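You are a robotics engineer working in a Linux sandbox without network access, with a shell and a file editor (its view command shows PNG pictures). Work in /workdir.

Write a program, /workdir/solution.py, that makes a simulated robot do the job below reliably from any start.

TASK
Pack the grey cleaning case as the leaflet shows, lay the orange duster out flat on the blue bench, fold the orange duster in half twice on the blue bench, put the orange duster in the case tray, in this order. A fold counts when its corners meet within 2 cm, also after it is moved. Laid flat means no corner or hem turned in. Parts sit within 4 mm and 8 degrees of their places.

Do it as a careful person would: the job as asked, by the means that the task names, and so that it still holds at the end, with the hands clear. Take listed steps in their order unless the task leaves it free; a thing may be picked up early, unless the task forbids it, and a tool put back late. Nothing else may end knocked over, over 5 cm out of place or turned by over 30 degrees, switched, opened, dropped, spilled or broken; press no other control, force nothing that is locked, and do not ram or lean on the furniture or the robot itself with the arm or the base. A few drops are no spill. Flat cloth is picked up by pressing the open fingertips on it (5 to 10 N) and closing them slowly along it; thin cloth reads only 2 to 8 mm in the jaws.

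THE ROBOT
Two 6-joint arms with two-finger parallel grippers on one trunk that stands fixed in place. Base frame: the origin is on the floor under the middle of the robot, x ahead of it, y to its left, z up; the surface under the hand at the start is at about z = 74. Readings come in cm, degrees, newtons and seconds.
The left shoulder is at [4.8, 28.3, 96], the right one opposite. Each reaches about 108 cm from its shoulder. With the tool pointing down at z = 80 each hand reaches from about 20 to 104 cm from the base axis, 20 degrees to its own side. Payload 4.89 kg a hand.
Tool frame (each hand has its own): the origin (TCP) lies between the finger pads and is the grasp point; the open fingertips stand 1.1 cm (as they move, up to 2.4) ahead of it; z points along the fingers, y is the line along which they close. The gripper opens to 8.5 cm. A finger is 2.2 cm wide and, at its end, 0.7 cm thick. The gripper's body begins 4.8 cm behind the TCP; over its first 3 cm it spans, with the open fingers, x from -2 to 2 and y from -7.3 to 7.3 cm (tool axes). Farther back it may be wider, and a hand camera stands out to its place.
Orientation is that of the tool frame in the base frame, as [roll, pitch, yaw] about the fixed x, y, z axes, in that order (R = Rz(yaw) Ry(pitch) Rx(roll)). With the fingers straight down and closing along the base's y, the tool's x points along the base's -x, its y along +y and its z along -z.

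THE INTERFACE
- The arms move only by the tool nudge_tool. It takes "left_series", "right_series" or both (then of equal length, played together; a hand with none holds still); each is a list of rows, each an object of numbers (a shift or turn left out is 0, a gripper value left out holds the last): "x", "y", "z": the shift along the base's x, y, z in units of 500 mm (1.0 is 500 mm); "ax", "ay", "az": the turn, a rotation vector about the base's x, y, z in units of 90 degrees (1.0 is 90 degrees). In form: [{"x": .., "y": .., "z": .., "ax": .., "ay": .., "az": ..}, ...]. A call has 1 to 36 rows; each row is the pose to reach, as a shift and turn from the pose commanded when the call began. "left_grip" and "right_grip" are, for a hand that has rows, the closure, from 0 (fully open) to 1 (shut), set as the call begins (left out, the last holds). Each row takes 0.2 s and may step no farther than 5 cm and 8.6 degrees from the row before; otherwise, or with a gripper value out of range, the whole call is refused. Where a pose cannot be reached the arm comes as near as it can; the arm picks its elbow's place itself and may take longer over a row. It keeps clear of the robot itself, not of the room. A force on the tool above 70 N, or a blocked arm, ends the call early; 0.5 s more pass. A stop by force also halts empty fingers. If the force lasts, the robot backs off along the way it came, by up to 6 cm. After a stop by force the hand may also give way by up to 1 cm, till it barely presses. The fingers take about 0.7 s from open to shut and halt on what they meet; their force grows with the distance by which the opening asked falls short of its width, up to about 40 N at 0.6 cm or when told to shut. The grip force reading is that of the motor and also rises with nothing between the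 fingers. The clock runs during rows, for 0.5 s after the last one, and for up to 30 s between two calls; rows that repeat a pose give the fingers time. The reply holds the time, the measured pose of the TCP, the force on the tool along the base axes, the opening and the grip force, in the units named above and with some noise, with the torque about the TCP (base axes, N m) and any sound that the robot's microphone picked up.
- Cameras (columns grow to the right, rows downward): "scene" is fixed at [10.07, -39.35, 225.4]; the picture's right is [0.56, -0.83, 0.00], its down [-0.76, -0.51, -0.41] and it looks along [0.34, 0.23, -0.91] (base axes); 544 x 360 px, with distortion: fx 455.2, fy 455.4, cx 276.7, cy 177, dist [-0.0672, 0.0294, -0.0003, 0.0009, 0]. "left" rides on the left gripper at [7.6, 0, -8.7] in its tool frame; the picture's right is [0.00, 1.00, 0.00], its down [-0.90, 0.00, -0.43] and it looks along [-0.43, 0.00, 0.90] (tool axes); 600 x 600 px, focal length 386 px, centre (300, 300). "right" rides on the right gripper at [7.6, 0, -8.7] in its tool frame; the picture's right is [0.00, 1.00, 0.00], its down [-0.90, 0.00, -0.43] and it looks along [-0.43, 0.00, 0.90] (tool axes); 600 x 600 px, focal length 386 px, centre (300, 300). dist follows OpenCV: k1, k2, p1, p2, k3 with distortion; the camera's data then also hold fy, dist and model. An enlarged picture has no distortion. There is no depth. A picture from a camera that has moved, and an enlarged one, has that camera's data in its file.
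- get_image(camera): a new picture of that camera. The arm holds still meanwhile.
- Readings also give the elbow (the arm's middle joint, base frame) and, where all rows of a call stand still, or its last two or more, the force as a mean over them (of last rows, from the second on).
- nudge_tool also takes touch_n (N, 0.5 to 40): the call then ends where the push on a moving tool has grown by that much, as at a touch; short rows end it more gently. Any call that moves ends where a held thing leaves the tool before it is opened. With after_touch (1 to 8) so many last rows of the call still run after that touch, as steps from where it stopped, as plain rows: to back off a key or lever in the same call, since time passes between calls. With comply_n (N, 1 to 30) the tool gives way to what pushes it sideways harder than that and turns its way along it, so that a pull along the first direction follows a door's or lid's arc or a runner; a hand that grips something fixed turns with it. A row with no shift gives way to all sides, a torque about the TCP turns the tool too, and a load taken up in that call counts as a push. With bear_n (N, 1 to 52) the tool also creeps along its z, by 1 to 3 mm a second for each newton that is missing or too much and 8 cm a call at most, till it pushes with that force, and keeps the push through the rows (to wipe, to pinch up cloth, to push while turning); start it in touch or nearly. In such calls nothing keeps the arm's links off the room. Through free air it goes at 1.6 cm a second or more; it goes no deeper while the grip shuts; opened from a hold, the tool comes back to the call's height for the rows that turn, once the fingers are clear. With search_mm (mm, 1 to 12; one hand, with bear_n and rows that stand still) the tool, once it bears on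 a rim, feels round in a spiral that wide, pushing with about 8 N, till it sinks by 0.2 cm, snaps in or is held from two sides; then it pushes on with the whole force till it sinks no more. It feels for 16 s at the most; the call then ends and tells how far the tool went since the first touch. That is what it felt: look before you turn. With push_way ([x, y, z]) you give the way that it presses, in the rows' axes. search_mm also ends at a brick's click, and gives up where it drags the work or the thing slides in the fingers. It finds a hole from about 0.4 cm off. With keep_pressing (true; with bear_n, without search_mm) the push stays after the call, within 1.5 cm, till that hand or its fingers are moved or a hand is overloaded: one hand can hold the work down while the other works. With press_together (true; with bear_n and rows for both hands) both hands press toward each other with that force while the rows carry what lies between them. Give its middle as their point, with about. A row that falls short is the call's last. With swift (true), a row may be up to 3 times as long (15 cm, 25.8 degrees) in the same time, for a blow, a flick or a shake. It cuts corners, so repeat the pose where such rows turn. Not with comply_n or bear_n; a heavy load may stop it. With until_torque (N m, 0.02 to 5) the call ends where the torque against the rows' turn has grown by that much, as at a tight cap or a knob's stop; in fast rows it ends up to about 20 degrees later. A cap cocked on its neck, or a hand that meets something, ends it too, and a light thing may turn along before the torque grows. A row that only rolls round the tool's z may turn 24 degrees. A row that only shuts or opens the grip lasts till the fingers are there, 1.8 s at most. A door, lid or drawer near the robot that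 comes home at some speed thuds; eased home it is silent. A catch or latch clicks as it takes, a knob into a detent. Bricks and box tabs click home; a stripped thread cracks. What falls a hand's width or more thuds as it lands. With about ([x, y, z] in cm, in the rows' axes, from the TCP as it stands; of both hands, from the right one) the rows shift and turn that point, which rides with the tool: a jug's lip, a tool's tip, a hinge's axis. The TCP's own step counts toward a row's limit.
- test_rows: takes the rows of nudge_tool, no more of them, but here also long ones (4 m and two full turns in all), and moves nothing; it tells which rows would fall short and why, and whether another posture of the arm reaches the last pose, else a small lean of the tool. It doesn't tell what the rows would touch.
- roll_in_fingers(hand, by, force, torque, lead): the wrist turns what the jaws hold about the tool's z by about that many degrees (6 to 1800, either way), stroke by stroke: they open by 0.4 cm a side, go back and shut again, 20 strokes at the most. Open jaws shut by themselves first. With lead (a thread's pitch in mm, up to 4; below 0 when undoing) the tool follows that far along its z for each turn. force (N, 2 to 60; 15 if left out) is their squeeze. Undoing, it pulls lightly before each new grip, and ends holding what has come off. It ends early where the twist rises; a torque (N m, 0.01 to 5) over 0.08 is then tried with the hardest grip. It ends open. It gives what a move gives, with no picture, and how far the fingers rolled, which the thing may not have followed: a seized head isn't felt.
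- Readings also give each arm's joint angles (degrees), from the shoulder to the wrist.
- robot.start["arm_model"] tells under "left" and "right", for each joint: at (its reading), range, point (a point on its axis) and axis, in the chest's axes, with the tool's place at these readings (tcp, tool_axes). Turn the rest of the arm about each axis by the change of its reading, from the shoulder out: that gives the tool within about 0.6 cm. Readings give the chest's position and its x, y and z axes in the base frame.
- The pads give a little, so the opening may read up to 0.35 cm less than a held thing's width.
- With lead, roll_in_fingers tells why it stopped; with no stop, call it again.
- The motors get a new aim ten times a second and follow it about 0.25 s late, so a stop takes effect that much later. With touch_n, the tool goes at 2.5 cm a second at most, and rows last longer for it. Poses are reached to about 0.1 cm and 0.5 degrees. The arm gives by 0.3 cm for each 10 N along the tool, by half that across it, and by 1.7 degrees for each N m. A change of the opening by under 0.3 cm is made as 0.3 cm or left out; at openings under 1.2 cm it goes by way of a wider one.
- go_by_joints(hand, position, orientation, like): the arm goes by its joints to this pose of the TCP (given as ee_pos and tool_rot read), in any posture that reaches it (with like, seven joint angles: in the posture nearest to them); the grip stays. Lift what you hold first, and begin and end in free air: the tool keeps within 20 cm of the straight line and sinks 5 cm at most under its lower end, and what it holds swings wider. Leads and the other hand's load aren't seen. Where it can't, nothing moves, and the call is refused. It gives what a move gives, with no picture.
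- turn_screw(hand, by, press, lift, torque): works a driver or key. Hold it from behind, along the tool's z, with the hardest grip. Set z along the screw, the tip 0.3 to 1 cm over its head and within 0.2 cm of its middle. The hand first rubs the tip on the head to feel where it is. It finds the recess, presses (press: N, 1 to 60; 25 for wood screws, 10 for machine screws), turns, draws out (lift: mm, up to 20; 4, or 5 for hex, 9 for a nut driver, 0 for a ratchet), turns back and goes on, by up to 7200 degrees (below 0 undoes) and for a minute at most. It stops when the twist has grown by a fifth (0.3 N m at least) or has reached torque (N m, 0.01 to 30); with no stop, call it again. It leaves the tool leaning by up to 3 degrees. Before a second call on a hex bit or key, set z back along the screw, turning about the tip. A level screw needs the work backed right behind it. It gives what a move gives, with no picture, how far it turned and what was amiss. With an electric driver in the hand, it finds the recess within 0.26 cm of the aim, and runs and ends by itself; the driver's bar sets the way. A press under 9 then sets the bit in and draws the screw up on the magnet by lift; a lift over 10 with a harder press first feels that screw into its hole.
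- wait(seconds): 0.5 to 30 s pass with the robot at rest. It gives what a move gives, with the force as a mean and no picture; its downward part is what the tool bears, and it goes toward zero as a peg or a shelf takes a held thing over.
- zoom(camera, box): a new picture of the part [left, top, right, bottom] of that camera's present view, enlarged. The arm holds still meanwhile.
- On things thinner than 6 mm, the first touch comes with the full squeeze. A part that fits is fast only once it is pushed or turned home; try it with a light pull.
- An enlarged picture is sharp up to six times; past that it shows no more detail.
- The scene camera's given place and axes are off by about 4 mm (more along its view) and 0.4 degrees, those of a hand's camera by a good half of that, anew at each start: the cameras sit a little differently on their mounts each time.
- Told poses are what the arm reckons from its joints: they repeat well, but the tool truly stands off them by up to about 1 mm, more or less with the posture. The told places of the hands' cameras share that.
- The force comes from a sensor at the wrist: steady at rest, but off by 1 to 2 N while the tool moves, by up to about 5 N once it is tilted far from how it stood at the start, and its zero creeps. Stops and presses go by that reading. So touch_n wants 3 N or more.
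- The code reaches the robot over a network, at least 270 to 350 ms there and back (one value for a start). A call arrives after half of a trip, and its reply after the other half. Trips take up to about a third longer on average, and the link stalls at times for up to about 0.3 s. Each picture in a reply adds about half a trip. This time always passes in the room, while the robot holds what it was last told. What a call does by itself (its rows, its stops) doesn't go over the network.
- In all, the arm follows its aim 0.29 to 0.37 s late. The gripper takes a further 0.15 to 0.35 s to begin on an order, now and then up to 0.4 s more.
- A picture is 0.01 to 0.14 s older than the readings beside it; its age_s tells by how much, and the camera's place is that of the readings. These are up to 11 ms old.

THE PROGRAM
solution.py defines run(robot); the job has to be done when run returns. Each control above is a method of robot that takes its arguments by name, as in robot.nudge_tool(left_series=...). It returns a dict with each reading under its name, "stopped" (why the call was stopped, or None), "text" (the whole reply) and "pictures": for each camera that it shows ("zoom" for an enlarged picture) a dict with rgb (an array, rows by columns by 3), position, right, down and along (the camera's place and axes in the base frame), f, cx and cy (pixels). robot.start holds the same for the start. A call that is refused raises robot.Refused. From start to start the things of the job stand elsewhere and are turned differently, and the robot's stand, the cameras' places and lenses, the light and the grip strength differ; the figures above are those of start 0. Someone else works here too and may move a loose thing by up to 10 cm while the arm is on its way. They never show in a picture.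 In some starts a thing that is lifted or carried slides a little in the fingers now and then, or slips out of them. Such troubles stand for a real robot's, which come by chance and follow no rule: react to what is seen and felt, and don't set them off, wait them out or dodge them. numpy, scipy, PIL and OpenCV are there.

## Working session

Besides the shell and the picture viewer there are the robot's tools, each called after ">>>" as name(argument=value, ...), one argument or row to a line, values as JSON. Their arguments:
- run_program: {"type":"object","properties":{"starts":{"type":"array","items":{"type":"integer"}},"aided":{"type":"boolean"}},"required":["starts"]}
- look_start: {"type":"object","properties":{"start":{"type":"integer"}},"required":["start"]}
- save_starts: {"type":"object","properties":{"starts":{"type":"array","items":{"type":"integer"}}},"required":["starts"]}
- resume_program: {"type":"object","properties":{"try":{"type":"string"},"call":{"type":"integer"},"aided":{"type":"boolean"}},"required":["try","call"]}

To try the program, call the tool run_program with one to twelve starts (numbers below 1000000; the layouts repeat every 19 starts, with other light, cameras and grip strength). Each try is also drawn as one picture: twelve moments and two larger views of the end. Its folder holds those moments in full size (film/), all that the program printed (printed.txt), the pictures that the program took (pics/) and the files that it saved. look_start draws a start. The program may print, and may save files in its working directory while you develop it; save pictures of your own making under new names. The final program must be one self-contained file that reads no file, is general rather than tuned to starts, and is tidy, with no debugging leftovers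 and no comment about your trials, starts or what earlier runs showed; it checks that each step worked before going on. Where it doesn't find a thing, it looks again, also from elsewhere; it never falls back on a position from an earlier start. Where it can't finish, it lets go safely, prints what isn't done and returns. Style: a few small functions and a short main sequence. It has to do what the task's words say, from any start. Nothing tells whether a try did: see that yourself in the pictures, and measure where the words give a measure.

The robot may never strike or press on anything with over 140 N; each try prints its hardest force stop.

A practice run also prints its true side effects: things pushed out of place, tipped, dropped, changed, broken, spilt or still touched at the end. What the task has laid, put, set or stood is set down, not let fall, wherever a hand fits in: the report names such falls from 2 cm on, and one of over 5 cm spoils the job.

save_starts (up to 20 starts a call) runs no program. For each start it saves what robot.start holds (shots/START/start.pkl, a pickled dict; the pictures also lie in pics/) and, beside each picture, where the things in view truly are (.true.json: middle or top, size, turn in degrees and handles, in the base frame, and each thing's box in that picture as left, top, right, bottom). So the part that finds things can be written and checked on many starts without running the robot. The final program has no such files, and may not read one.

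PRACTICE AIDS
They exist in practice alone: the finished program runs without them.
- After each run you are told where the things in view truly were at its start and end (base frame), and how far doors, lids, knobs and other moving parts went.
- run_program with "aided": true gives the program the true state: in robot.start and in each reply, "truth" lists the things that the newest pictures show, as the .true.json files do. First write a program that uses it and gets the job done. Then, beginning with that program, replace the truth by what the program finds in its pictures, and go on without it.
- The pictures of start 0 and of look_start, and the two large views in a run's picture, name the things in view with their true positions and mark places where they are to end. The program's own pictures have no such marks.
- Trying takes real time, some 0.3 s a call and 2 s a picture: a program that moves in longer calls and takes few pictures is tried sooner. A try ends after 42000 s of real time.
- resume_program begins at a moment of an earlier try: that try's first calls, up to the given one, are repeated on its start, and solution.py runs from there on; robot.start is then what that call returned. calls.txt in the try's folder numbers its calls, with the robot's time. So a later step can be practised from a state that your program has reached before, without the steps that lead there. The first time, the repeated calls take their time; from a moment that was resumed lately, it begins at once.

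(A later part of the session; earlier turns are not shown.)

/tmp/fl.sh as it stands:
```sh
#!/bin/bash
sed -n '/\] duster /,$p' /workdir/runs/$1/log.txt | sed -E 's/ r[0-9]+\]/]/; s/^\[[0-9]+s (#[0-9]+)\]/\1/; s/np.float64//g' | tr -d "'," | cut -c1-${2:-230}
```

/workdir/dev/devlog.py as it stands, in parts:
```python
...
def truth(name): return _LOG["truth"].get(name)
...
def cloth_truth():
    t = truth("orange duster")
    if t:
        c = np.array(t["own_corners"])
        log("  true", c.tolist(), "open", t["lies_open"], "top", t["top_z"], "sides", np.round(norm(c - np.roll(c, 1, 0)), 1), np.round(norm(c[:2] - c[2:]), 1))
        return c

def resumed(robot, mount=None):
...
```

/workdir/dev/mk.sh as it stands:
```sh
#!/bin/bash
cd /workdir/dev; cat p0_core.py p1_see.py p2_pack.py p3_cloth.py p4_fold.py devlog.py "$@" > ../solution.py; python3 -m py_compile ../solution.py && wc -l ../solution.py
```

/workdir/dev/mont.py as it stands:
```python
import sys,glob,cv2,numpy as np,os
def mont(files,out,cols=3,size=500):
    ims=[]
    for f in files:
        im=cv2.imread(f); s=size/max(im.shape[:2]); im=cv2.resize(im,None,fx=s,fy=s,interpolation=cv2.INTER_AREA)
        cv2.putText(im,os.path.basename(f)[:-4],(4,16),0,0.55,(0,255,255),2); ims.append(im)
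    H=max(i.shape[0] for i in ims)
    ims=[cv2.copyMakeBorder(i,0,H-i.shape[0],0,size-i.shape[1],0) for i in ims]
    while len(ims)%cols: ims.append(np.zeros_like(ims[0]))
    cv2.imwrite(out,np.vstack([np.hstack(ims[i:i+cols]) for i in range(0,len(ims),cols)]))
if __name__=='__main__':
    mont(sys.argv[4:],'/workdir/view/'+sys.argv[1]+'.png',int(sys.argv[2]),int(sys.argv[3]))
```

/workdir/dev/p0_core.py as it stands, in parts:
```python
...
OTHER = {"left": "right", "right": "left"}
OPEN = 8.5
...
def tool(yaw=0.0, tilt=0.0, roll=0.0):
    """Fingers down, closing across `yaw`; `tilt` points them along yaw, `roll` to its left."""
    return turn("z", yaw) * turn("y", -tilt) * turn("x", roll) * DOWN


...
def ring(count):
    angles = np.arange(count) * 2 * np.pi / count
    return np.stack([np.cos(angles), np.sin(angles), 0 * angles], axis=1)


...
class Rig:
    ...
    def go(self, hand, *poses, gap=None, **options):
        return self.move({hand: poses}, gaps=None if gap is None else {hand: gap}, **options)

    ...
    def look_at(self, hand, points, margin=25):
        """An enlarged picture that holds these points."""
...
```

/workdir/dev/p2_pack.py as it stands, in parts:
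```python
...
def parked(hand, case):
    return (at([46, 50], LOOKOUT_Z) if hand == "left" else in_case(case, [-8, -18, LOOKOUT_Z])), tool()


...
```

```bash
cd /workdir/runs; for s in 28 19 23 24; do echo "== $s"; grep PACKED 045_start$s/log.txt | cut -c1-120; /tmp/fl.sh 045_start$s 170 | grep -v "taut\|pinched" | head -42; done
```

```text
== 28
[348s #137 r266] PACKED [ 47.82 -38.72  -0.4 ] [-0.045, 0.057, -0.019, 0.113, 0.057, -0.145]
#141 duster 214 sides [22.5  4.8 21.2  9. ] [25.2 20.2] (open 0.26 z [0.1 0.3 2.2 0.2] 5.6)
#153 duster 488 sides [27.4 15.1 24.  18.4] [35.4 25. ] (open 0.58 z [0.1 0.1 0.1 0.2] 3.5)
#153 hem -3.9 [([47.4 28.6] 91) ([35.8 3.6] 121)]
== 19
[273s #115 r205] PACKED [ 53.36 -44.    -0.12] [-0.107, 0.049, -0.208, 0.093, 0.102, 0.301]
#119 duster 179 sides [20.6  1.8 22.3  7.5] [20.1 23.3] (open 0.22 z [0.1 0.7 2.2 0.1] 5.0)
#129 duster 297 sides [16.4 30.6  6.8 21.8] [27.1 28.5] (open 0.37 z [0.1 0.7 0.1 0.1] 3.5)
#141 duster 622 sides [28.6 15.2 28.8 27.9] [38.7 31.4] (open 0.74 z [0.1 0.2 0.1 0.1] 2.4)
#141 hem -1.3 [([69.8 6.4] 92) ([45.6 -9.3] 98)]
#156 duster 840 sides [28.7 28.7 27.9 27.9] [40.3 39.7] (open 0.97 z [0.9 0.2 0.3 0.2] 1.3)
#156 REC 0 flat 0 0 [[43.7 -3.8 0.9] [71.9 -3.2 0.2] [72.4 25.3 0.3] [43.2 25.1 0.2]]
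#165 [0.25 0.25]
#172 duster 427 sides [14.5 29.7 13.6 29.2] [32.6 32.6] (open 0.5 z [0.1 0.5 0.4 0.1] 1.5)
#173 REC 0 one 0.8 2 [[57.7 -4.8 0.1] [57.8 -4.1 0.5] [58.3 24.7 0.4] [58.0 24.6 0.1]]
#181 [0.35 0.4]
#188 duster 216 sides [14.  14.3 14.6 14.4] [20.  20.5] (open 0.26 z [0.4 0.1 0.9 0.6] 1.2)
#189 REC 0 two 1.2 6 [[46.0 -7.1 0.4] [45.0 -7.0 0.1] [45.7 -7.5 0.9] [46.0 -7.3 0.6]]
#189 overhang 3.2
#196 clamped 0.53 7.1
#201 0.45
#206 duster 234 sides [14.7 15.  14.8 15. ] [21.1 21. ] (open 0.26 z [0.6 1.1 0.5 0.5] 2.2)
#207 REC 0 tray 2.3 6 [[43.0 -39.0 0.6] [43.8 -38.8 1.1] [42.1 -40.3 0.5] [42.7 -39.1 0.5]]
#209 duster 229 sides [14.3 14.8 14.7 14.8] [20.7 20.7] (open 0.26 z [0.6 1.1 0.5 0.5] 2.2)
#219 duster 276 sides [18.3 15.  15.8 10.5] [20.6 21.7] (open 0.34 z [1.8 1.6 1.0 0.1] 3.9)
#230 duster 235 sides [ 3.9 21.8 17.1 19.6] [24.7 19.3] (open 0.29 z [0.5 0.5 0.1 0.2] 3.9)
#241 duster 336 sides [13.5 26.3  6.2 30.1] [29.8 29.4] (open 0.41 z [0.1 0.1 0.1 1.4] 2.7)
#241 hem -3.8 [([43.9 19.4] 97) ([57.0 -7.8] 90)]
== 23
[343s #131 r258] PACKED [ 52.9  -28.76  -0.16] [-0.069, -0.127, 0.013, 0.072, 0.44, -0.221]
#135 duster 167 sides [18.5  6.9 21.3  5.8] [21.  20.7] (open 0.2 z [0.1 0.1 2.6 0.5] 5.4)
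#145 duster 347 sides [26.8  3.8 25.9 17.3] [28.6 26.5] (open 0.42 z [1.0 0.5 0.1 0.2] 4.1)
#145 hem -4.1 [([45.7 22.7] 98) ([50.5 -1.2] 92)]
#160 duster 349 sides [24.4  4.8 25.1 18.7] [27.3 25.6] (open 0.43 z [1.3 0.7 0.1 -10.2] 3.4)
#160 hem -3.6 [([51.8 24.1] 94) ([34.9 4.8] 101)]
#166 FAILED: the fingers did not pick up the duster
#171 duster 276 sides [22.7  8.8 21.6 13.1] [23.5 25.5] (open 0.36 z [0.5 0.3 0.1 -15.3] 3.5)
#175 FAILED: the fingers did not pick up the duster
#179 duster 251 sides [23.6  8.6 21.9  9.8] [22.6 26.2] (open 0.32 z [0.7 0.3 0.1 -17.9] 3.5)
#185 FAILED: the fingers did not pick up the duster
#195 duster 27 sides [8.9 0.6 9.4 4.5] [9.3 9.3] (open 0.33 z [-73.9 -73.9 -73.9 -73.9] -70.1)
#201 FAILED: the fingers did not pick up the duster
#211 duster 27 sides [4.6 8.9 0.5 9.4] [9.3 9.2] (open 0.33 z [-73.9 -73.9 -73.9 -73.9] -70.1)
#217 FAILED: the fingers did not pick up the duster
#227 duster 27 sides [9.1 0.4 9.4 4.6] [9.2 9.5] (open 0.33 z [-73.9 -73.9 -73.9 -73.9] -70.1)
#231 FAILED: the fingers did not pick up the duster
#241 duster 27 sides [8.9 0.6 9.2 4.4] [9.3 9.1] (open 0.33 z [-73.9 -73.9 -73.9 -73.9] -70.1)
#245 FAILED: the fingers did not pick up the duster
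#255 duster 27 sides [9.1 0.4 9.4 4.6] [9.3 9.4] (open 0.33 z [-73.9 -73.9 -73.9 -73.9] -70.1)
#261 FAILED: the fingers did not pick up the duster
#271 duster 27 sides [8.9 0.5 9.4 4.6] [9.3 9.2] (open 0.33 z [-73.9 -73.9 -73.9 -73.9] -70.1)
#275 FAILED: the fingers did not pick up the duster
#285 duster 27 sides [9.  0.5 9.4 4.5] [9.3 9.3] (open 0.33 z [-73.9 -73.9 -73.9 -73.9] -70.1)
#289 FAILED: the fingers did not pick up the duster
#299 duster 27 sides [9.  0.5 9.4 4.6] [9.3 9.4] (open 0.33 z [-73.9 -73.9 -73.9 -73.9] -70.1)
#303 FAILED: the fingers did not pick up the duster
#313 duster 27 sides [4.5 9.1 0.4 9.4] [9.5 9.2] (open 0.33 z [-73.9 -73.9 -73.9 -73.9] -70.1)
#319 FAILED: the fingers did not pick up the duster
#329 duster 26 sides [9.  0.5 9.4 4.5] [9.3 9.4] (open 0.33 z [-73.9 -73.9 -73.9 -73.9] -70.1)
#335 FAILED: the fingers did not pick up the duster
#345 duster 27 sides [8.9 0.6 9.4 4.7] [9.2 9.4] (open 0.33 z [-73.9 -73.9 -73.9 -73.9] -70.1)
#349 FAILED: the fingers did not pick up the duster
== 24
[369s #158 r269] PACKED [ 63.18 -28.98  -0.2 ] [0.084, -0.055, -0.569, 0.496, 0.109, -0.014]
#162 duster 155 sides [21.6  6.  22.6  3.3] [23.3 21.7] (open 0.2 z [0.1 0.1 4.0 0.1] 6.1)
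#172 STOP stopped in row 8 (right hand): the arm was blocked (forearm on something outside)
#173 duster 414 sides [27.2  8.6 21.3 20.7] [29.7 25.4] (open 0.49 z [0.1 0.1 0.2 0.1] 3.9)
#173 hem -4.8 [([55.8 28.0] 95) ([59.0 0.8] 111)]
#190 duster 71 sides [ 3.2  8.7  8.6 12.8] [11.1 12.5] (open 0.41 z [-73.9 -73.9 -73.1 -73.9] -69.3)
#196 FAILED: the fingers did not pick up the duster
#199 STOP stopped in row 15 (right hand): the arm was blocked
#202 duster 71 sides [ 2.9  9.   8.4 12.7] [11.  12.6] (open 0.41 z [-73.9 -73.9 -73.1 -73.9] -69.3)
#208 FAILED: the fingers did not pick up the duster
#211 STOP stopped in row 15 (right hand): the arm was blocked (forearm on something outside)
#214 duster 71 sides [ 2.8  9.   8.7 12.5] [11.  12.5] (open 0.41 z [-73.9 -73.9 -73.1 -73.9] -69.3)
#220 FAILED: the fingers did not pick up the duster
#226 duster 71 sides [ 2.8  9.1  8.6 12.6] [11.1 12.4] (open 0.41 z [-73.9 -73.9 -73.1 -73.9] -69.3)
#232 FAILED: the fingers did not pick up the duster
#235 STOP stopped in row 15 (right hand): the arm was blocked
#238 duster 71 sides [ 3.2  8.8  8.5 12.5] [11.  12.4] (open 0.41 z [-73.9 -73.9 -73.1 -73.9] -69.3)
#244 FAILED: the fingers did not pick up the duster
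#250 duster 71 sides [ 3.   8.9  8.8 12.8] [11.2 12.5] (open 0.41 z [-73.9 -73.9 -73.1 -73.9] -69.3)
#256 FAILED: the fingers did not pick up the duster
#262 duster 71 sides [ 3.   9.   8.7 12.7] [11.1 12.6] (open 0.41 z [-73.9 -73.9 -73.1 -73.9] -69.3)
#268 FAILED: the fingers did not pick up the duster
#274 duster 71 sides [ 3.1  8.7  8.6 12.7] [11.1 12.4] (open 0.41 z [-73.9 -73.9 -73.1 -73.9] -69.3)
#280 FAILED: the fingers did not pick up the duster
#286 duster 71 sides [ 2.9  9.   8.6 12.7] [11.1 12.5] (open 0.41 z [-73.9 -73.9 -73.1 -73.9] -69.3)
#292 FAILED: the fingers did not pick up the duster
#298 duster 70 sides [ 3.   8.7  8.7 12.8] [11.1 12.3] (open 0.41 z [-73.9 -73.9 -73.1 -73.9] -69.3)
#304 FAILED: the fingers did not pick up the duster
#310 duster 70 sides [ 3.   8.9  8.6 12.5] [11.  12.5] (open 0.41 z [-73.9 -73.9 -73.1 -73.9] -69.3)
#316 FAILED: the fingers did not pick up the duster
#322 duster 71 sides [ 3.3  8.6  8.7 12.4] [11.  12.3] (open 0.41 z [-73.9 -73.9 -73.1 -73.9] -69.3)
#328 FAILED: the fingers did not pick up the duster
#334 duster 70 sides [ 3.   8.9  8.6 12.7] [11.1 12.5] (open 0.41 z [-73.9 -73.9 -73.1 -73.9] -69.3)
#340 FAILED: the fingers did not pick up the duster
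#343 STOP stopped in row 15 (right hand): the arm was blocked (forearm on something outside)
#346 duster 71 sides [ 3.   8.9  8.6 12.8] [11.1 12.5] (open 0.41 z [-73.9 -73.9 -73.1 -73.9] -69.3)
#352 FAILED: the fingers did not pick up the duster
```

```bash
cd /workdir/runs; for s in 34 26 20 25; do echo "== $s"; grep PACKED 045_start$s/log.txt | cut -c1-120; /tmp/fl.sh 045_start$s 150 | grep -v "taut\|pinched" | head -44; done; grep -A3 "^#172 " 045_start24/texts.txt | cut -c1-900; grep "^172\b" 045_start24/calls.txt | cut -c1-400
```

```text
== 34
[338s #141 r241] PACKED [ 68.42 -38.99  -0.06] [0.011, 0.026, -0.234, -0.103, 0.133, -0.002]
#145 duster 188 sides [18.9  7.4 12.8  8.6] [19.3 15.5] (open 0.23 z [0.1 0.1 5.8 0.5] 6.2)
#157 duster 500 sides [28.  17.2 17.3 28.8] [38.6 23.2] (open 0.6 z [0.1 0.8 0.2 0.1] 4.2)
#157 hem -3.5 [([68.2 29.2] 95) ([80.2 2.8] 119)]
#172 duster 543 sides [28.  21.8 16.9 23.1] [33.  29.5] (open 0.63 z [0.1 0.8 2.6 0.1] 3.3)
#172 hem -2.6 [([86.3 24.1] 108) ([60.1 14.3] 93)]
#178 FAILED: the fingers did not pick up the duster
#183 duster 543 sides [26.  21.8 17.3 22.5] [32.2 29. ] (open 0.63 z [0.1 0.7 2.7 0.2] 3.3)
#183 hem -4.9 [([85.2 23.9] 113) ([60.9 15.1] 100)]
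#200 duster 686 sides [22.9 28.3 24.1 28.2] [37.  36.5] (open 0.81 z [-5.5 0.7 0.1 -6.0] 1.0)
#208 duster 842 sides [28.8 27.9 29.1 28.4] [40.3 40.5] (open 0.99 z [0.1 0.7 0.1 0.2] 0.9)
#208 REC 0 flat 0 0 [[55.0 -4.1 0.1] [84.4 -2.8 0.7] [83.3 26.0 0.1] [53.8 24.4 0.2]]
#217 [0.25 0.25]
#224 duster 431 sides [29.6 14.3 28.9 14.6] [32.7 32.5] (open 0.5 z [0.1 0.8 0.2 0.1] 1.0)
#225 REC 0 one 0.7 2 [[67.0 -4.9 0.1] [66.9 -4.7 0.8] [67.6 24.3 0.2] [67.0 24.4 0.1]]
#233 [0.35 0.45]
#240 duster 223 sides [14.9 14.6 15.1 13.7] [20.1 21.1] (open 0.26 z [0.2 0.1 0.6 0.4] 2.0)
#241 REC 0 two 1.5 6 [[61.3 -7.7 0.2] [60.1 -7.7 0.1] [61.3 -7.4 0.6] [61.2 -6.8 0.4]]
#241 overhang 2.6
#248 clamped 0.33 30.6
#251 0.35
#256 duster 247 sides [16.2 14.6 16.  14.3] [21.6 21.7] (open 0.28 z [0.6 1.2 0.5 0.6] 2.7)
#257 REC 0 tray 2.9 6 [[58.4 -31.1 0.6] [58.4 -32.3 1.2] [57.8 -33.9 0.5] [58.9 -33.3 0.6]]
#259 duster 242 sides [16.2 14.4 15.7 13.8] [21.4 21.2] (open 0.28 z [0.6 1.2 0.5 0.6] 2.7)
== 26
[295s #128 r219] PACKED [ 58.37 -33.79  -0.04] [0.013, -0.358, -0.765, 0.06, 0.317, -0.025]
#132 duster 206 sides [21.9  7.8 17.8  7.2] [23.4 18.4] (open 0.26 z [0.1 0.1 2.6 0.1] 5.4)
#142 duster 526 sides [27.5 15.9 21.8 26.4] [37.1 26.2] (open 0.62 z [0.1 0.7 0.2 0.1] 2.5)
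#142 hem -4.6 [([58.6 31.4] 108) ([70.7 7.7] 106)]
#157 duster 652 sides [28.9 23.2 24.6 23.2] [35.5 35.2] (open 0.76 z [0.1 0.6 2.1 0.1] 3.0)
#157 hem -0.6 [([53.6 30.4] 95) ([50.8 1.7] 99)]
#163 FAILED: the fingers did not pick up the duster
#168 duster 634 sides [26.5 22.  25.4 23.2] [34.5 34.3] (open 0.74 z [0.1 0.3 1.8 0.1] 2.9)
#168 hem -2.9 [([53.2 29.1] 96) ([50.9 2.7] 108)]
#174 FAILED: the fingers did not pick up the duster
#179 duster 601 sides [24.4 21.3 25.7 23.1] [32.9 34. ] (open 0.7 z [0.6 0.3 1.7 0.1] 3.0)
#179 hem -3.6 [([53.4 27.9] 94) ([50.3 3.7] 103)]
#194 duster 703 sides [29.  23.  28.6 24.7] [38.3 36.4] (open 0.84 z [-4.2 -5.8 0.4 0.4] 0.7)
#202 duster 850 sides [28.4 29.  28.6 28.7] [40.9 40.3] (open 1.0 z [0.1 0.4 0.4 0.3] 0.6)
#202 REC 0 flat 0 0 [[45.9 26.7 0.1] [44.0 -2.0 0.4] [73.0 -4.7 0.4] [75.3 24.3 0.3]]
#211 [0.25 0.25]
#218 duster 431 sides [14.2 29.4 14.3 29.1] [32.1 33. ] (open 0.5 z [0.1 0.1 0.6 0.4] 0.8)
#219 REC 0 one 0.7 2 [[58.0 28.0 0.1] [58.1 -1.3 0.1] [58.0 -1.8 0.6] [58.3 27.4 0.4]]
#225 [0.43 1.12]
#232 duster 233 sides [14.9 14.8 14.4 14.9] [21.3 20.4] (open 0.27 z [0.1 0.6 0.1 0.8] 1.7)
#233 REC 0 two 3.3 6 [[52.9 -2.0 0.1] [50.9 -3.8 0.6] [50.4 -4.1 0.1] [51.3 -3.5 0.8]]
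#233 overhang 3.2
#240 clamped 0.4 31.7
#243 0.31
#248 duster 240 sides [15.1 15.1 15.3 15.1] [21.4 21.4] (open 0.27 z [0.6 0.5 1.2 0.5] 2.1)
#249 REC 0 tray 1.9 6 [[48.9 -26.0 0.6] [47.8 -26.8 0.5] [48.1 -26.7 1.2] [48.0 -27.7 0.5]]
#251 duster 236 sides [14.9 14.9 15.3 14.7] [21.1 21.1] (open 0.27 z [0.6 0.5 1.2 0.5] 2.1)
== 20
[268s #116 r203] PACKED [ 53.36 -28.92  -0.4 ] [0.143, -0.053, -0.132, 0.189, -0.078, 0.174]
#120 duster 195 sides [16.5  6.8 16.5  9.5] [20.1 16.3] (open 0.24 z [0.1 0.1 5.4 0.3] 6.3)
#132 duster 529 sides [26.9 13.3 23.4 25.4] [34.3 27.8] (open 0.63 z [0.1 0.8 0.1 0.1] 4.1)
#132 hem -4.6 [([69.0 13.9] 92) ([49.4 1.9] 88)]
#147 duster 788 sides [26.9 27.1 24.2 27.3] [39.1 35.5] (open 0.91 z [1.1 0.1 0.1 0.1] 2.3)
#147 hem -4.3 [([70.6 4.1] 102) ([46.3 1.1] 96)]
#151 STOP stopped in row 3 (right hand): the arm was blocked
#153 FAILED: the fingers did not pick up the duster
#156 STOP stopped in row 2 (left hand): the arm was blocked (arm near the other arm)
#160 duster 771 sides [28.1 26.3 22.8 27.5] [39.3 34.5] (open 0.89 z [0.9 0.1 0.5 0.1] 2.2)
#160 hem -6.2 [([70.0 3.5] 119) ([47.2 1.2] 90)]
#161 FAILED: the hands do not get to the duster
#166 duster 771 sides [28.  26.2 22.9 27.5] [39.3 34.4] (open 0.89 z [0.9 0.1 0.5 0.1] 2.2)
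#166 hem -4.6 [([45.1 27.3] 140) ([47.4 1.0] 89)]
#176 FAILED: the duster slipped out of the fingers
#180 duster 173 sides [ 9.3 12.  15.8 14.4] [17.9 17.9] (open 0.22 z [0.1 0.1 0.1 5.2] 7.2)
#189 duster 347 sides [ 2.8 29.3 14.2 28.5] [30.2 28.9] (open 0.42 z [1.9 0.1 0.6 2.6] 2.9)
#189 hem -2.9 [([52.6 35.0] 74) ([61.7 7.8] 97)]
#198 FAILED: the duster slipped out of the fingers
#203 duster 274 sides [13.3 23.9  8.8 24.8] [26.3 27. ] (open 0.34 z [0.3 0.1 0.1 1.2] 3.3)
#215 duster 537 sides [28.6 19.5 29.9 12.1] [36.1 29.7] (open 0.62 z [0.5 1.3 0.1 1.0] 2.7)
#215 hem -4.1 [([60.8 37.4] 104) ([40.7 17.7] 109)]
#230 duster 637 sides [34.1 19.  28.6 24.6] [34.9 40.6] (open 0.75 z [0.6 -4.3 -10.1 0.5] 1.9)
#238 duster 841 sides [28.5 25.3 28.7 29. ] [37.5 41.2] (open 0.98 z [0.5 1.0 0.1 0.5] 1.9)
#238 hem -3.1 [([44.1 32.5] 101) ([37.8 4.7] 92)]
#255 duster 739 sides [25.  28.7 22.7 28. ] [38.4 35.6] (open 0.86 z [0.5 -3.7 -4.1 0.5] 1.2)
#264 duster 847 sides [28.7 28.3 26.  28.6] [41.  37.9] (open 1.0 z [0.5 1.4 0.1 0.5] 1.4)
#264 hem -1.9 [([70.3 32.8] 94) ([41.6 32.3] 104)]
#279 duster 753 sides [32.7 29.7 26.4 25.8] [38.5 42.2] (open 0.87 z [-3.4 -4.0 0.1 0.5] 1.2)
#287 duster 850 sides [28.3 28.4 25.9 28.6] [40.8 37.7] (open 0.99 z [0.1 1.5 0.1 0.5] 1.5)
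#287 hem -3.5 [([39.7 3.9] 109) ([68.1 2.4] 103)]
#293 FAILED: the fingers did not pick up the duster
#298 duster 807 sides [27.3 25.4 26.  27.9] [39.5 35.6] (open 0.94 z [0.1 1.4 0.1 0.5] 1.7)
#298 hem -4.3 [([41.5 3.6] 108) ([66.8 1.7] 94)]
#313 duster 694 sides [22.5 28.6 22.  28.6] [38.4 33.9] (open 0.82 z [0.3 -5.9 -3.8 0.5] 1.4)
#322 duster 837 sides [28.4 27.5 26.  28.5] [40.7 37.3] (open 0.98 z [0.1 1.6 0.1 0.5] 1.6)
#332 duster 447 sides [34.1  6.1 29.  19. ] [37.9 28.3] (open 0.54 z [0.9 0.1 0.1 1.4] 2.4)
#332 hem -6.9 [([66.8 12.0] 131) ([47.5 -1.7] 96)]
#347 duster 786 sides [28.2 26.3 27.7 23. ] [38.9 35.6] (open 0.9 z [1.3 1.5 0.1 1.6] 2.1)
#347 hem -1.5 [([44.5 34.3] 86) ([44.4 6.3] 110)]
== 25
[335s #144 r244] PACKED [ 68.38 -33.91  -0.11] [-0.08, 0.019, -0.024, 0.498, 0.123, -0.05]
#148 duster 194 sides [21.1  3.7 20.  11.3] [21.4 21.6] (open 0.23 z [0.1 0.1 2.8 0.1] 6.8)
#158 duster 241 sides [29.8  4.2 28.   4.2] [29.2 29.2] (open 0.3 z [0.1 0.1 3.4 0.1] 3.9)
#170 duster 342 sides [14.8 22.1 12.4 24.3] [28.3 25.4] (open 0.41 z [0.1 0.1 0.2 0.1] 4.2)
#170 hem -5.2 [([72.0 29.8] 99) ([71.7 2.4] 115)]
#185 duster 357 sides [15.2 23.9 11.1 27.1] [28.  29.1] (open 0.43 z [0.1 0.1 0.1 0.1] 3.6)
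#185 hem -3.2 [([67.0 19.8] 93) ([77.7 -0.7] 86)]
#202 duster 532 sides [32.  10.  28.8 24. ] [37.4 30.5] (open 0.61 z [0.1 0.1 -5.0 0.5] 1.1)
#212 duster 725 sides [30.5 17.1 28.8 28.8] [40.8 32.9] (open 0.85 z [0.1 0.1 0.1 0.5] 1.6)
#212 hem 0.4 [([83.6 17.0] 91) ([70.0 -8.4] 96)]
#218 FAILED: the fingers did not pick up the duster
#223 duster 696 sides [30.6 16.2 26.3 27.6] [39.6 30.7] (open 0.82 z [0.1 0.1 0.1 0.4] 1.7)
#223 hem -2.1 [([82.9 15.5] 103) ([71.0 -7.9] 96)]
#229 FAILED: the fingers did not pick up the duster
#234 duster 682 sides [31.  16.2 23.6 27.4] [38.9 29.4] (open 0.8 z [0.1 0.1 0.1 0.4] 2.5)
#234 hem -3.9 [([82.7 13.7] 102) ([71.8 -7.2] 103)]
#249 duster 801 sides [28.4 27.5 24.5 26.8] [39.7 35.9] (open 0.93 z [0.1 0.1 0.1 0.4] 2.0)
#249 hem -0.1 [([60.8 30.5] 97) ([58.5 2.3] 95)]
#262 duster 723 sides [28.8 24.6 27.7 24.4] [38.  36.7] (open 0.84 z [0.1 -3.4 -4.7 0.5] 1.2)
#271 duster 848 sides [28.9 28.4 28.4 28.1] [39.7 40.8] (open 0.99 z [0.1 0.1 0.1 0.6] 0.8)
#271 REC 0 flat 0 0 [[83.8 -1.2 0.1] [54.8 -1.5 0.1] [53.7 27.3 0.1] [83.0 27.3 0.6]]
#280 [0.19 0.24]
#287 duster 431 sides [29.6 14.2 29.2 14. ] [32.7 32.6] (open 0.51 z [0.3 0.1 0.2 1.2] 1.2)
#288 REC 0 one 1.3 2 [[67.2 -1.2 0.3] [67.0 -0.9 0.1] [67.1 28.4 0.2] [67.1 27.5 1.2]]
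#289 FAILED: the hands do not get to the duster
#292 duster 428 sides [29.7 14.1 29.1 13.8] [32.6 32.5] (open 0.51 z [0.3 0.1 0.2 1.2] 1.2)
#292 hem -0.3 [([53.1 28.1] 91) ([52.9 -1.3] 94)]
#309 duster 491 sides [28.4 13.9 28.7 18.4] [33.3 32.1] (open 0.57 z [0.4 0.8 0.5 0.8] 2.3)
#319 duster 494 sides [27.9 15.7 28.8 17.9] [33.4 32.5] (open 0.59 z [0.4 0.8 0.5 0.8] 2.6)
#319 hem 0.3 [([80.9 24.0] 94) ([74.9 -4.0] 94)]
#325 FAILED: the fingers did not pick up the duster
#330 duster 467 sides [28.2 14.5 25.3 17.7] [31.2 31.1] (open 0.55 z [1.1 0.2 0.4 1.1] 2.3)
#330 hem -3.0 [([64.1 27.3] 95) ([60.5 -0.5] 95)]
#345 duster 505 sides [27.4 13.8 28.9 19.2] [33.8 31.2] (open 0.6 z [0.2 0.6 0.4 0.9] 1.5)
#354 duster 532 sides [28.5 14.4 29.1 20.3] [34.5 32.4] (open 0.63 z [0.3 0.8 0.4 0.9] 2.8)
#354 hem 0.5 [([80.9 24.1] 92) ([74.6 -4.3] 95)]
#367 duster 806 sides [24.8 29.1 27.6 27.3] [38.  38.9] (open 0.93 z [0.5 0.3 0.1 0.1] 1.9)
#367 hem 0.2 [([58.0 26.7] 98) ([58.6 -2.4] 95)]
#375 FAILED: the duster slipped out of the fingers
#379 duster 201 sides [18.9  9.6 16.9 12.9] [22.  20.2] (open 0.25 z [0.1 0.5 0.1 1.0] 5.7)
#389 duster 302 sides [20.1 10.3 25.5 12.2] [24.5 26. ] (open 0.37 z [0.1 0.3 0.1 3.2] 4.1)
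#395 FAILED: the fingers did not pick up the duster
#399 duster 303 sides [20.2 10.5 22.3 13.9] [24.3 24.5] (open 0.37 z [0.1 0.2 0.1 3.1] 3.8)
#409 duster 359 sides [26.7 15.5 17.3 18.2] [32.5 20.9] (open 0.44 z [0.2 0.7 0.2 3.0] 4.8)
#409 hem -4.2 [([70.3 31.3] 93) ([58.0 6.7] 104)]
#172 clock: 413.6
left_ee_pos: [59.65, 16.11, 113.9]
left_tool_rot: [-179.7, 0.1, 179.9]
left_force: [-0.3, 1.0, -0.3]
172 413.6 s nudge_tool
```

```bash
cd /workdir/runs; ls 045_start20/pics | tail -42 | tr '\n' ' '; grep -v "^#" 045_start24/texts.txt | head -0; awk '/^#172 /,/^#173 /' 045_start24/texts.txt | cut -c1-300 | head -30; tail -5 045_start34/printed.txt | cut -c1-200
```

```text
150_left.json 150_left.png 164_right.json 164_right.png 181_right.json 181_right.png 195_right.json 195_right.png 202_right.json 202_right.png 217_right.json 217_right.png 227_right.json 227_right.png 243_right.json 243_right.png 256_right.json 256_right.png 272_right.json 272_right.png 281_right.json 281_right.png 297_right.json 297_right.png 299_right.json 299_right.png 309_right.json 309_right.png 325_right.json 325_right.png 333_right.json 333_right.png 345_right.json 345_right.png 361_right.json 361_right.png 370_right.json 370_right.png 381_right.json 381_right.png 397_right.json 397_right.png #172 clock: 413.6
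left_ee_pos: [59.65, 16.11, 113.9]
left_tool_rot: [-179.7, 0.1, 179.9]
left_force: [-0.3, 1.0, -0.3]
left_wrist_torque: [-0.14, -0.05, -0.01]
left_finger_gap: 8.51
left_gripper_force: 0.1
left_joint angles: [12.6, 11.9, 0.0, 77.4, 89.4, 89.7, 12.5]
left_elbow: [14.39, 39.41, 137.63]
right_ee_pos: [55.02, -45.6, 115.94]
right_tool_rot: [179.9, 0.0, -179.5]
right_force: [0.1, -0.1, 1.0]
right_wrist_torque: [0.01, -0.01, 0.01]
right_finger_gap: 8.51
right_gripper_force: 0.1
right_joint angles: [-20.0, -2.5, 0.0, 90.0, 87.5, 89.9, -20.5]
right_elbow: [4.51, -40.69, 138.49]
left joints allow a turn about the tool's z of: [180.0, -160.0]
right joints allow a turn about the tool's z of: [190.0, -150.0]
the right forearm leant on something, up to 78 N
chest position: [0.02, -0.02, 95.98]
chest axes: [[1.0, 0.0, -0.0001], [0.0, 1.0, 0.0001], [0.0001, -0.0001, 1.0]]
hardest press of base, trunk or arm so far: 77 N
stops so far: 4
stopped in row 8 (right hand): the arm was blocked (forearm on something outside); the commanded pose is now the measured one
#173 taken
           ~~~~~~~~~~~~^^
Refused: row 1 steps farther than a row can; nothing moved
```

```bash
cd /workdir; python3 dev/mont.py a 3 480 $(for n in 256 281 297 299 333 361; do echo runs/045_start20/pics/${n}_right.png; done); ls runs/045_start20/pics/*.png | wc -l; grep -n "get_image\|zoom" runs/045_start20/calls.txt | tail -22 | tr '\n' ' '
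```

```text
60
118:118 272.9 s get_image 120:120 277.2 s get_image 132:132 312.2 s get_image 147:147 349.7 s get_image 160:160 379.2 s get_image 166:166 395.1 s get_image 180:180 425.2 s get_image 189:189 454.6 s get_image 203:203 487.4 s get_image 215:215 524.7 s get_image 230:230 561.6 s get_image 238:238 580.9 s get_image 253:253 615.0 s get_image 255:255 617.3 s get_image 264:264 637.5 s get_image 279:279 674.7 s get_image 287:287 692.9 s get_image 298:298 719.0 s get_image 313:313 757.5 s get_image 322:322 777.5 s get_image 332:332 809.9 s get_image 347:347 845.2 s get_image 
```

View /workdir/view/a.png

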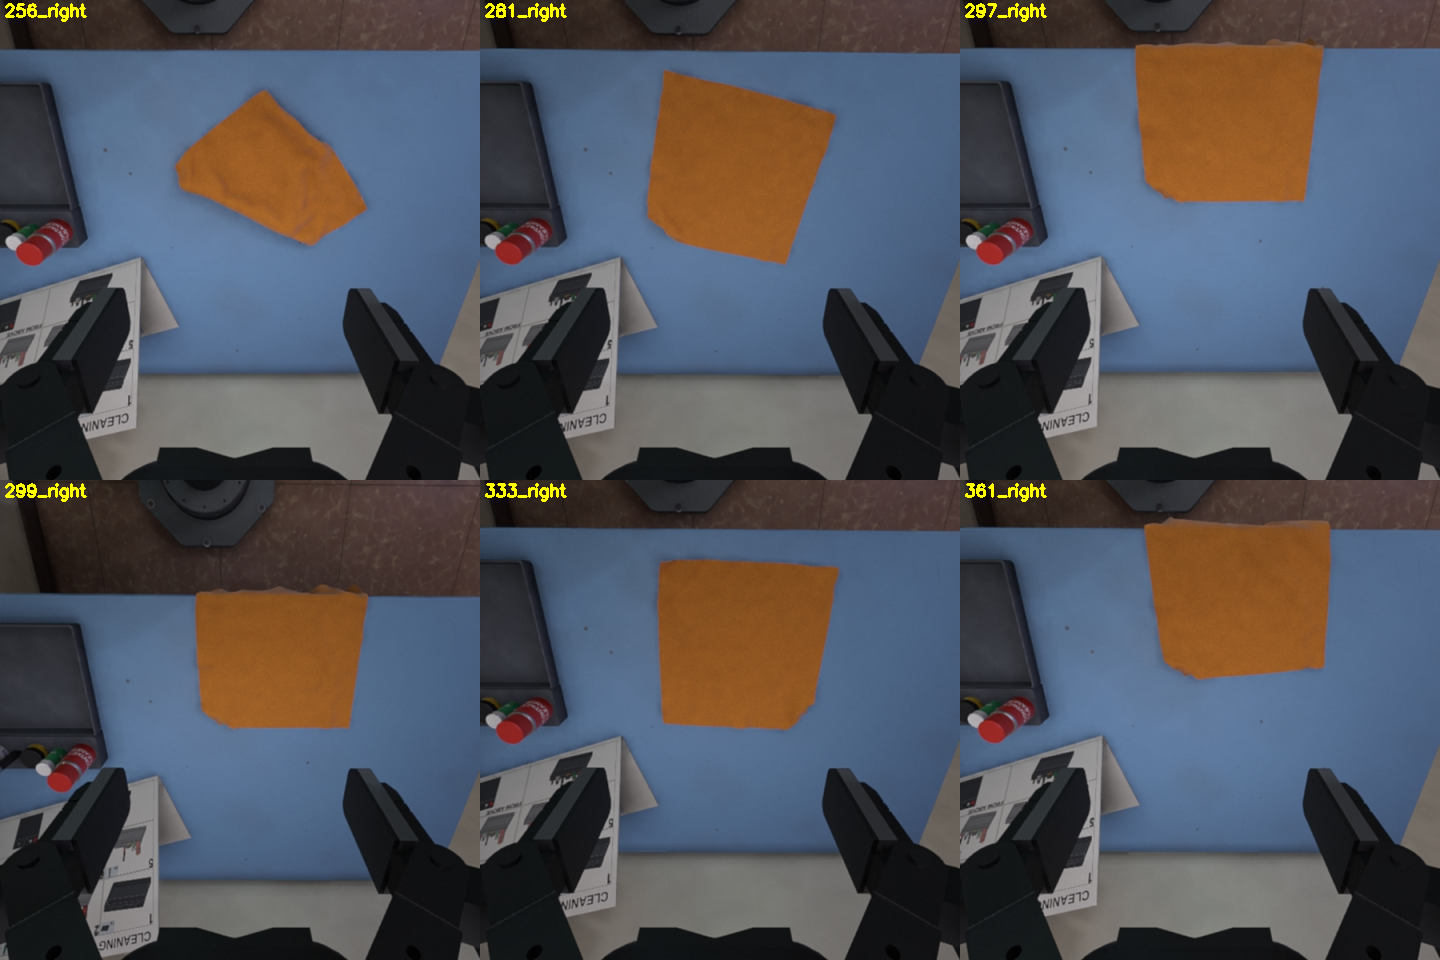

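```bash
cd /workdir/dev; grep "#28[0-9] \|#29[0-9] " ../runs/045_start20/log.txt | cut -c1-200; python3 - <<'E'
import json
for l in open('/workdir/runs/045_start20/truth.jsonl'):
    n,t=json.loads(l)
    if n in (147,160,166,180,189,203,215,238,264,287):
        for x in t:
            if x['name']=='orange duster': print(n,x['own_corners'],x['top_z'])
    if n==287: print([x for x in t if x['name']=='orange duster'])
E
cat > x7.py <<'E'

def run(robot):
    rig = resumed(robot, [0.143, -0.053, -0.132, 0.189, -0.078, 0.174])
    c = cloth_truth()
    k = c[np.argmax(c[:, 2])]
    hand = "right" if k[1] < 12 else "left"
    rig.go(OTHER[hand], parked(OTHER[hand], np.array([53.4, -29, 0])))
    for yaw, tilt in ((0, 0), (0, 35), (90, 45), (-90, 45), (135, 45)):
        r = tool(yaw, tilt)
        axis = r.apply([-0.431, 0, 0.902])
        cam = k - 24 * axis
        rig.go(hand, (cam - r.apply([7.6, 0, -8.7]), r), settle=1, gap=OPEN)
        rig.look_at(hand, k + 4 * ring(8), 10)
E
./mk.sh x7.py
```

```text
[693s #287 r1022] duster 850 sides [28.3 28.4 25.9 28.6] [40.8 37.7] ('open', 0.99, 'z', [0.1, 1.5, 0.1, 0.5], 1.5)
[693s #287 r1022] hem -3.5 [([39.7, 3.9], 109), ([68.1, 2.4], 103)]
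[707s #293 r1049] pinched {'left': ([42.7, 6.6], 0.22, 39.9, False), 'right': ([65.4, 5.3], 0.0, 31.8, True)}
[707s #293 r1049] FAILED: the fingers did not pick up the duster
[719s #298 r1068] duster 807 sides [27.3 25.4 26.  27.9] [39.5 35.6] ('open', 0.94, 'z', [0.1, 1.4, 0.1, 0.5], 1.7)
[719s #298 r1068] hem -4.3 [([41.5, 3.6], 108), ([66.8, 1.7], 94)]
147 [[45.9, 1.2, 75.1], [71.2, 6.6, 74.1], [71.5, 31.7, 74.1], [45.7, 27.6, 74.1]] 76.3
160 [[46.9, 1.2, 74.9], [70.8, 6.0, 74.1], [72.9, 31.3, 74.5], [46.2, 27.2, 74.1]] 76.2
166 [[46.9, 1.2, 74.9], [70.8, 6.0, 74.1], [72.9, 31.3, 74.5], [46.2, 27.2, 74.1]] 76.2
180 [[64.8, 27.9, 74.1], [65.7, 28.1, 74.1], [81.0, 30.0, 74.1], [68.3, 30.6, 79.2]] 81.2
189 [[51.6, 4.7, 75.9], [46.8, 7.4, 74.1], [59.5, 24.7, 74.6], [49.5, 26.6, 76.6]] 76.9
203 [[61.5, 3.0, 74.3], [55.5, 7.2, 74.1], [43.4, 5.8, 74.1], [48.6, 11.6, 75.2]] 77.3
215 [[53.3, 24.4, 74.5], [60.3, 37.5, 75.3], [44.2, 15.8, 74.1], [54.5, 5.5, 75.0]] 76.7
238 [[72.5, 27.3, 74.5], [43.9, 32.8, 75.0], [37.5, 4.7, 74.1], [61.5, 3.2, 74.5]] 75.9
264 [[70.3, 33.1, 74.5], [41.3, 32.3, 75.4], [41.0, 3.9, 74.1], [66.6, 7.0, 74.5]] 75.4
287 [[40.0, 32.7, 74.1], [39.4, 4.3, 75.5], [68.2, 2.3, 74.1], [65.9, 28.0, 74.5]] 75.5
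[{'name': 'orange duster', 'centre': [54.1, 17.4, 74.2], 'corners': [[39.4, 4.3, 75.5], [68.2, 2.3, 74.1], [68.7, 28.0, 74.3], [40.0, 32.7, 74.1]], 'top_z': 75.5, 'own_corners': [[40.0, 32.7, 74.1], [39.4, 4.3, 75.5], [68.2, 2.3, 74.1], [65.9, 28.0, 74.5]], 'lies_open': 0.99}]
1513 ../solution.py
```

>>> resume_program(
  try="045_start20",
  call=287,
  aided=true,
)

```text
start 20: the program ran to its end; ended at 721 s after 13 calls; force stops 0; side effects: none; picture: runs/046_start20/film.png
truly, at the start (base frame, cm): contact cleaner can middle [49.5, 24.0, 80.2], turned -93.0 degrees; swab tube middle [60.4, 14.9, 78.4], turned -42.0 degrees; polish jar middle [41.0, 25.6, 76.7], turned 8.0 degrees; dusting brush middle [50.6, 35.9, 74.8], turned -91.0 degrees; spirit bottle middle [42.7, 39.6, 78.1], turned -165.0 degrees; dial oil vial middle [40.6, 17.8, 77.9], turned -119.0 degrees; orange duster middle [66.6, 31.3, 76.0], its own corners [[61.9, 30.1, 74.1], [69.9, 23.9, 74.1], [62.1, 25.6, 79.4], [71.8, 44.1, 74.3]], 24% lying open; blue bench top [69.8, 1.5, 74.0], turned -90.0 degrees; case tray top [49.7, -29.0, 74.4], turned -90.0 degrees; grey cleaning case middle [53.3, -29.0, 75.8], turned -90.0 degrees; leaflet middle [86.7, -23.3, 87.3], turned -72.0 degrees
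truly, at the end (base frame, cm): contact cleaner can middle [63.7, -19.3, 80.8], turned -138.0 degrees; swab tube middle [63.5, -24.0, 79.0], turned -42.0 degrees; spirit bottle middle [63.5, -36.0, 78.7], turned -31.0 degrees; dial oil vial middle [63.6, -39.5, 78.5], turned -120.0 degrees; orange duster middle [54.1, 17.4, 74.2], its own corners [[40.0, 32.7, 74.1], [39.4, 4.3, 75.5], [68.2, 2.3, 74.1], [65.9, 28.0, 74.5]], 99% lying open; blue bench top [69.8, 1.5, 74.0], turned -90.0 degrees; grey cleaning case middle [53.3, -29.0, 75.8], turned -90.0 degrees; leaflet middle [86.7, -23.3, 87.3], turned -72.0 degrees
```

```bash
cd /workdir/dev; ls ../runs | tail -3; sed -i 's/k = c\[np.argmax(c\[:, 2\])\]/k = c[3] + [1, 1, 0]/; s/((0, 0), (0, 35), (90, 45), (-90, 45), (135, 45))/((0, 0), (0, 35), (-90, 45), (-135, 45))/' x7.py; ./mk.sh x7.py
```

```text
045_start34
045_start36
046_start20
1513 ../solution.py
```

>>> resume_program(
  try="045_start20",
  call=287,
  aided=true,
)

```text
start 20: the program ran to its end; ended at 712 s after 11 calls; force stops 0; side effects: none; picture: runs/047_start20/film.png
truly, at the start (base frame, cm): contact cleaner can middle [49.5, 24.0, 80.2], turned -93.0 degrees; swab tube middle [60.4, 14.9, 78.4], turned -42.0 degrees; polish jar middle [41.0, 25.6, 76.7], turned 8.0 degrees; dusting brush middle [50.6, 35.9, 74.8], turned -91.0 degrees; spirit bottle middle [42.7, 39.6, 78.1], turned -165.0 degrees; dial oil vial middle [40.6, 17.8, 77.9], turned -119.0 degrees; orange duster middle [66.6, 31.3, 76.0], its own corners [[61.9, 30.1, 74.1], [69.9, 23.9, 74.1], [62.1, 25.6, 79.4], [71.8, 44.1, 74.3]], 24% lying open; blue bench top [69.8, 1.5, 74.0], turned -90.0 degrees; case tray top [49.7, -29.0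, 74.4], turned -90.0 degrees; grey cleaning case middle [53.3, -29.0, 75.8], turned -90.0 degrees; leaflet middle [86.7, -23.3, 87.3], turned -72.0 degrees
truly, at the end (base frame, cm): contact cleaner can middle [63.7, -19.3, 80.8], turned -138.0 degrees; swab tube middle [63.5, -24.0, 79.0], turned -42.0 degrees; polish jar middle [63.5, -28.2, 77.4], turned 9.0 degrees; dusting brush middle [63.5, -32.4, 80.7], turned -90.0 degrees; spirit bottle middle [63.5, -36.0, 78.7], turned -31.0 degrees; dial oil vial middle [63.6, -39.5, 78.5], turned -120.0 degrees; orange duster middle [54.1, 17.4, 74.2], its own corners [[40.0, 32.7, 74.1], [39.4, 4.3, 75.5], [68.2, 2.3, 74.1], [65.9, 28.0, 74.5]], 99% lying open; blue bench top [69.8, 1.5, 74.0], turned -90.0 degrees; case tray top [49.7, -29.0, 74.4], turned -90.0 degrees
```

```bash
cd /workdir; ls runs | tail -2; python3 dev/mont.py a 4 340 $(ls runs/046_start20/pics/*zoom*.png | sed -n '1,4p') $(ls runs/047_start20/pics/*zoom*.png)
```

```text
046_start20
047_start20
```

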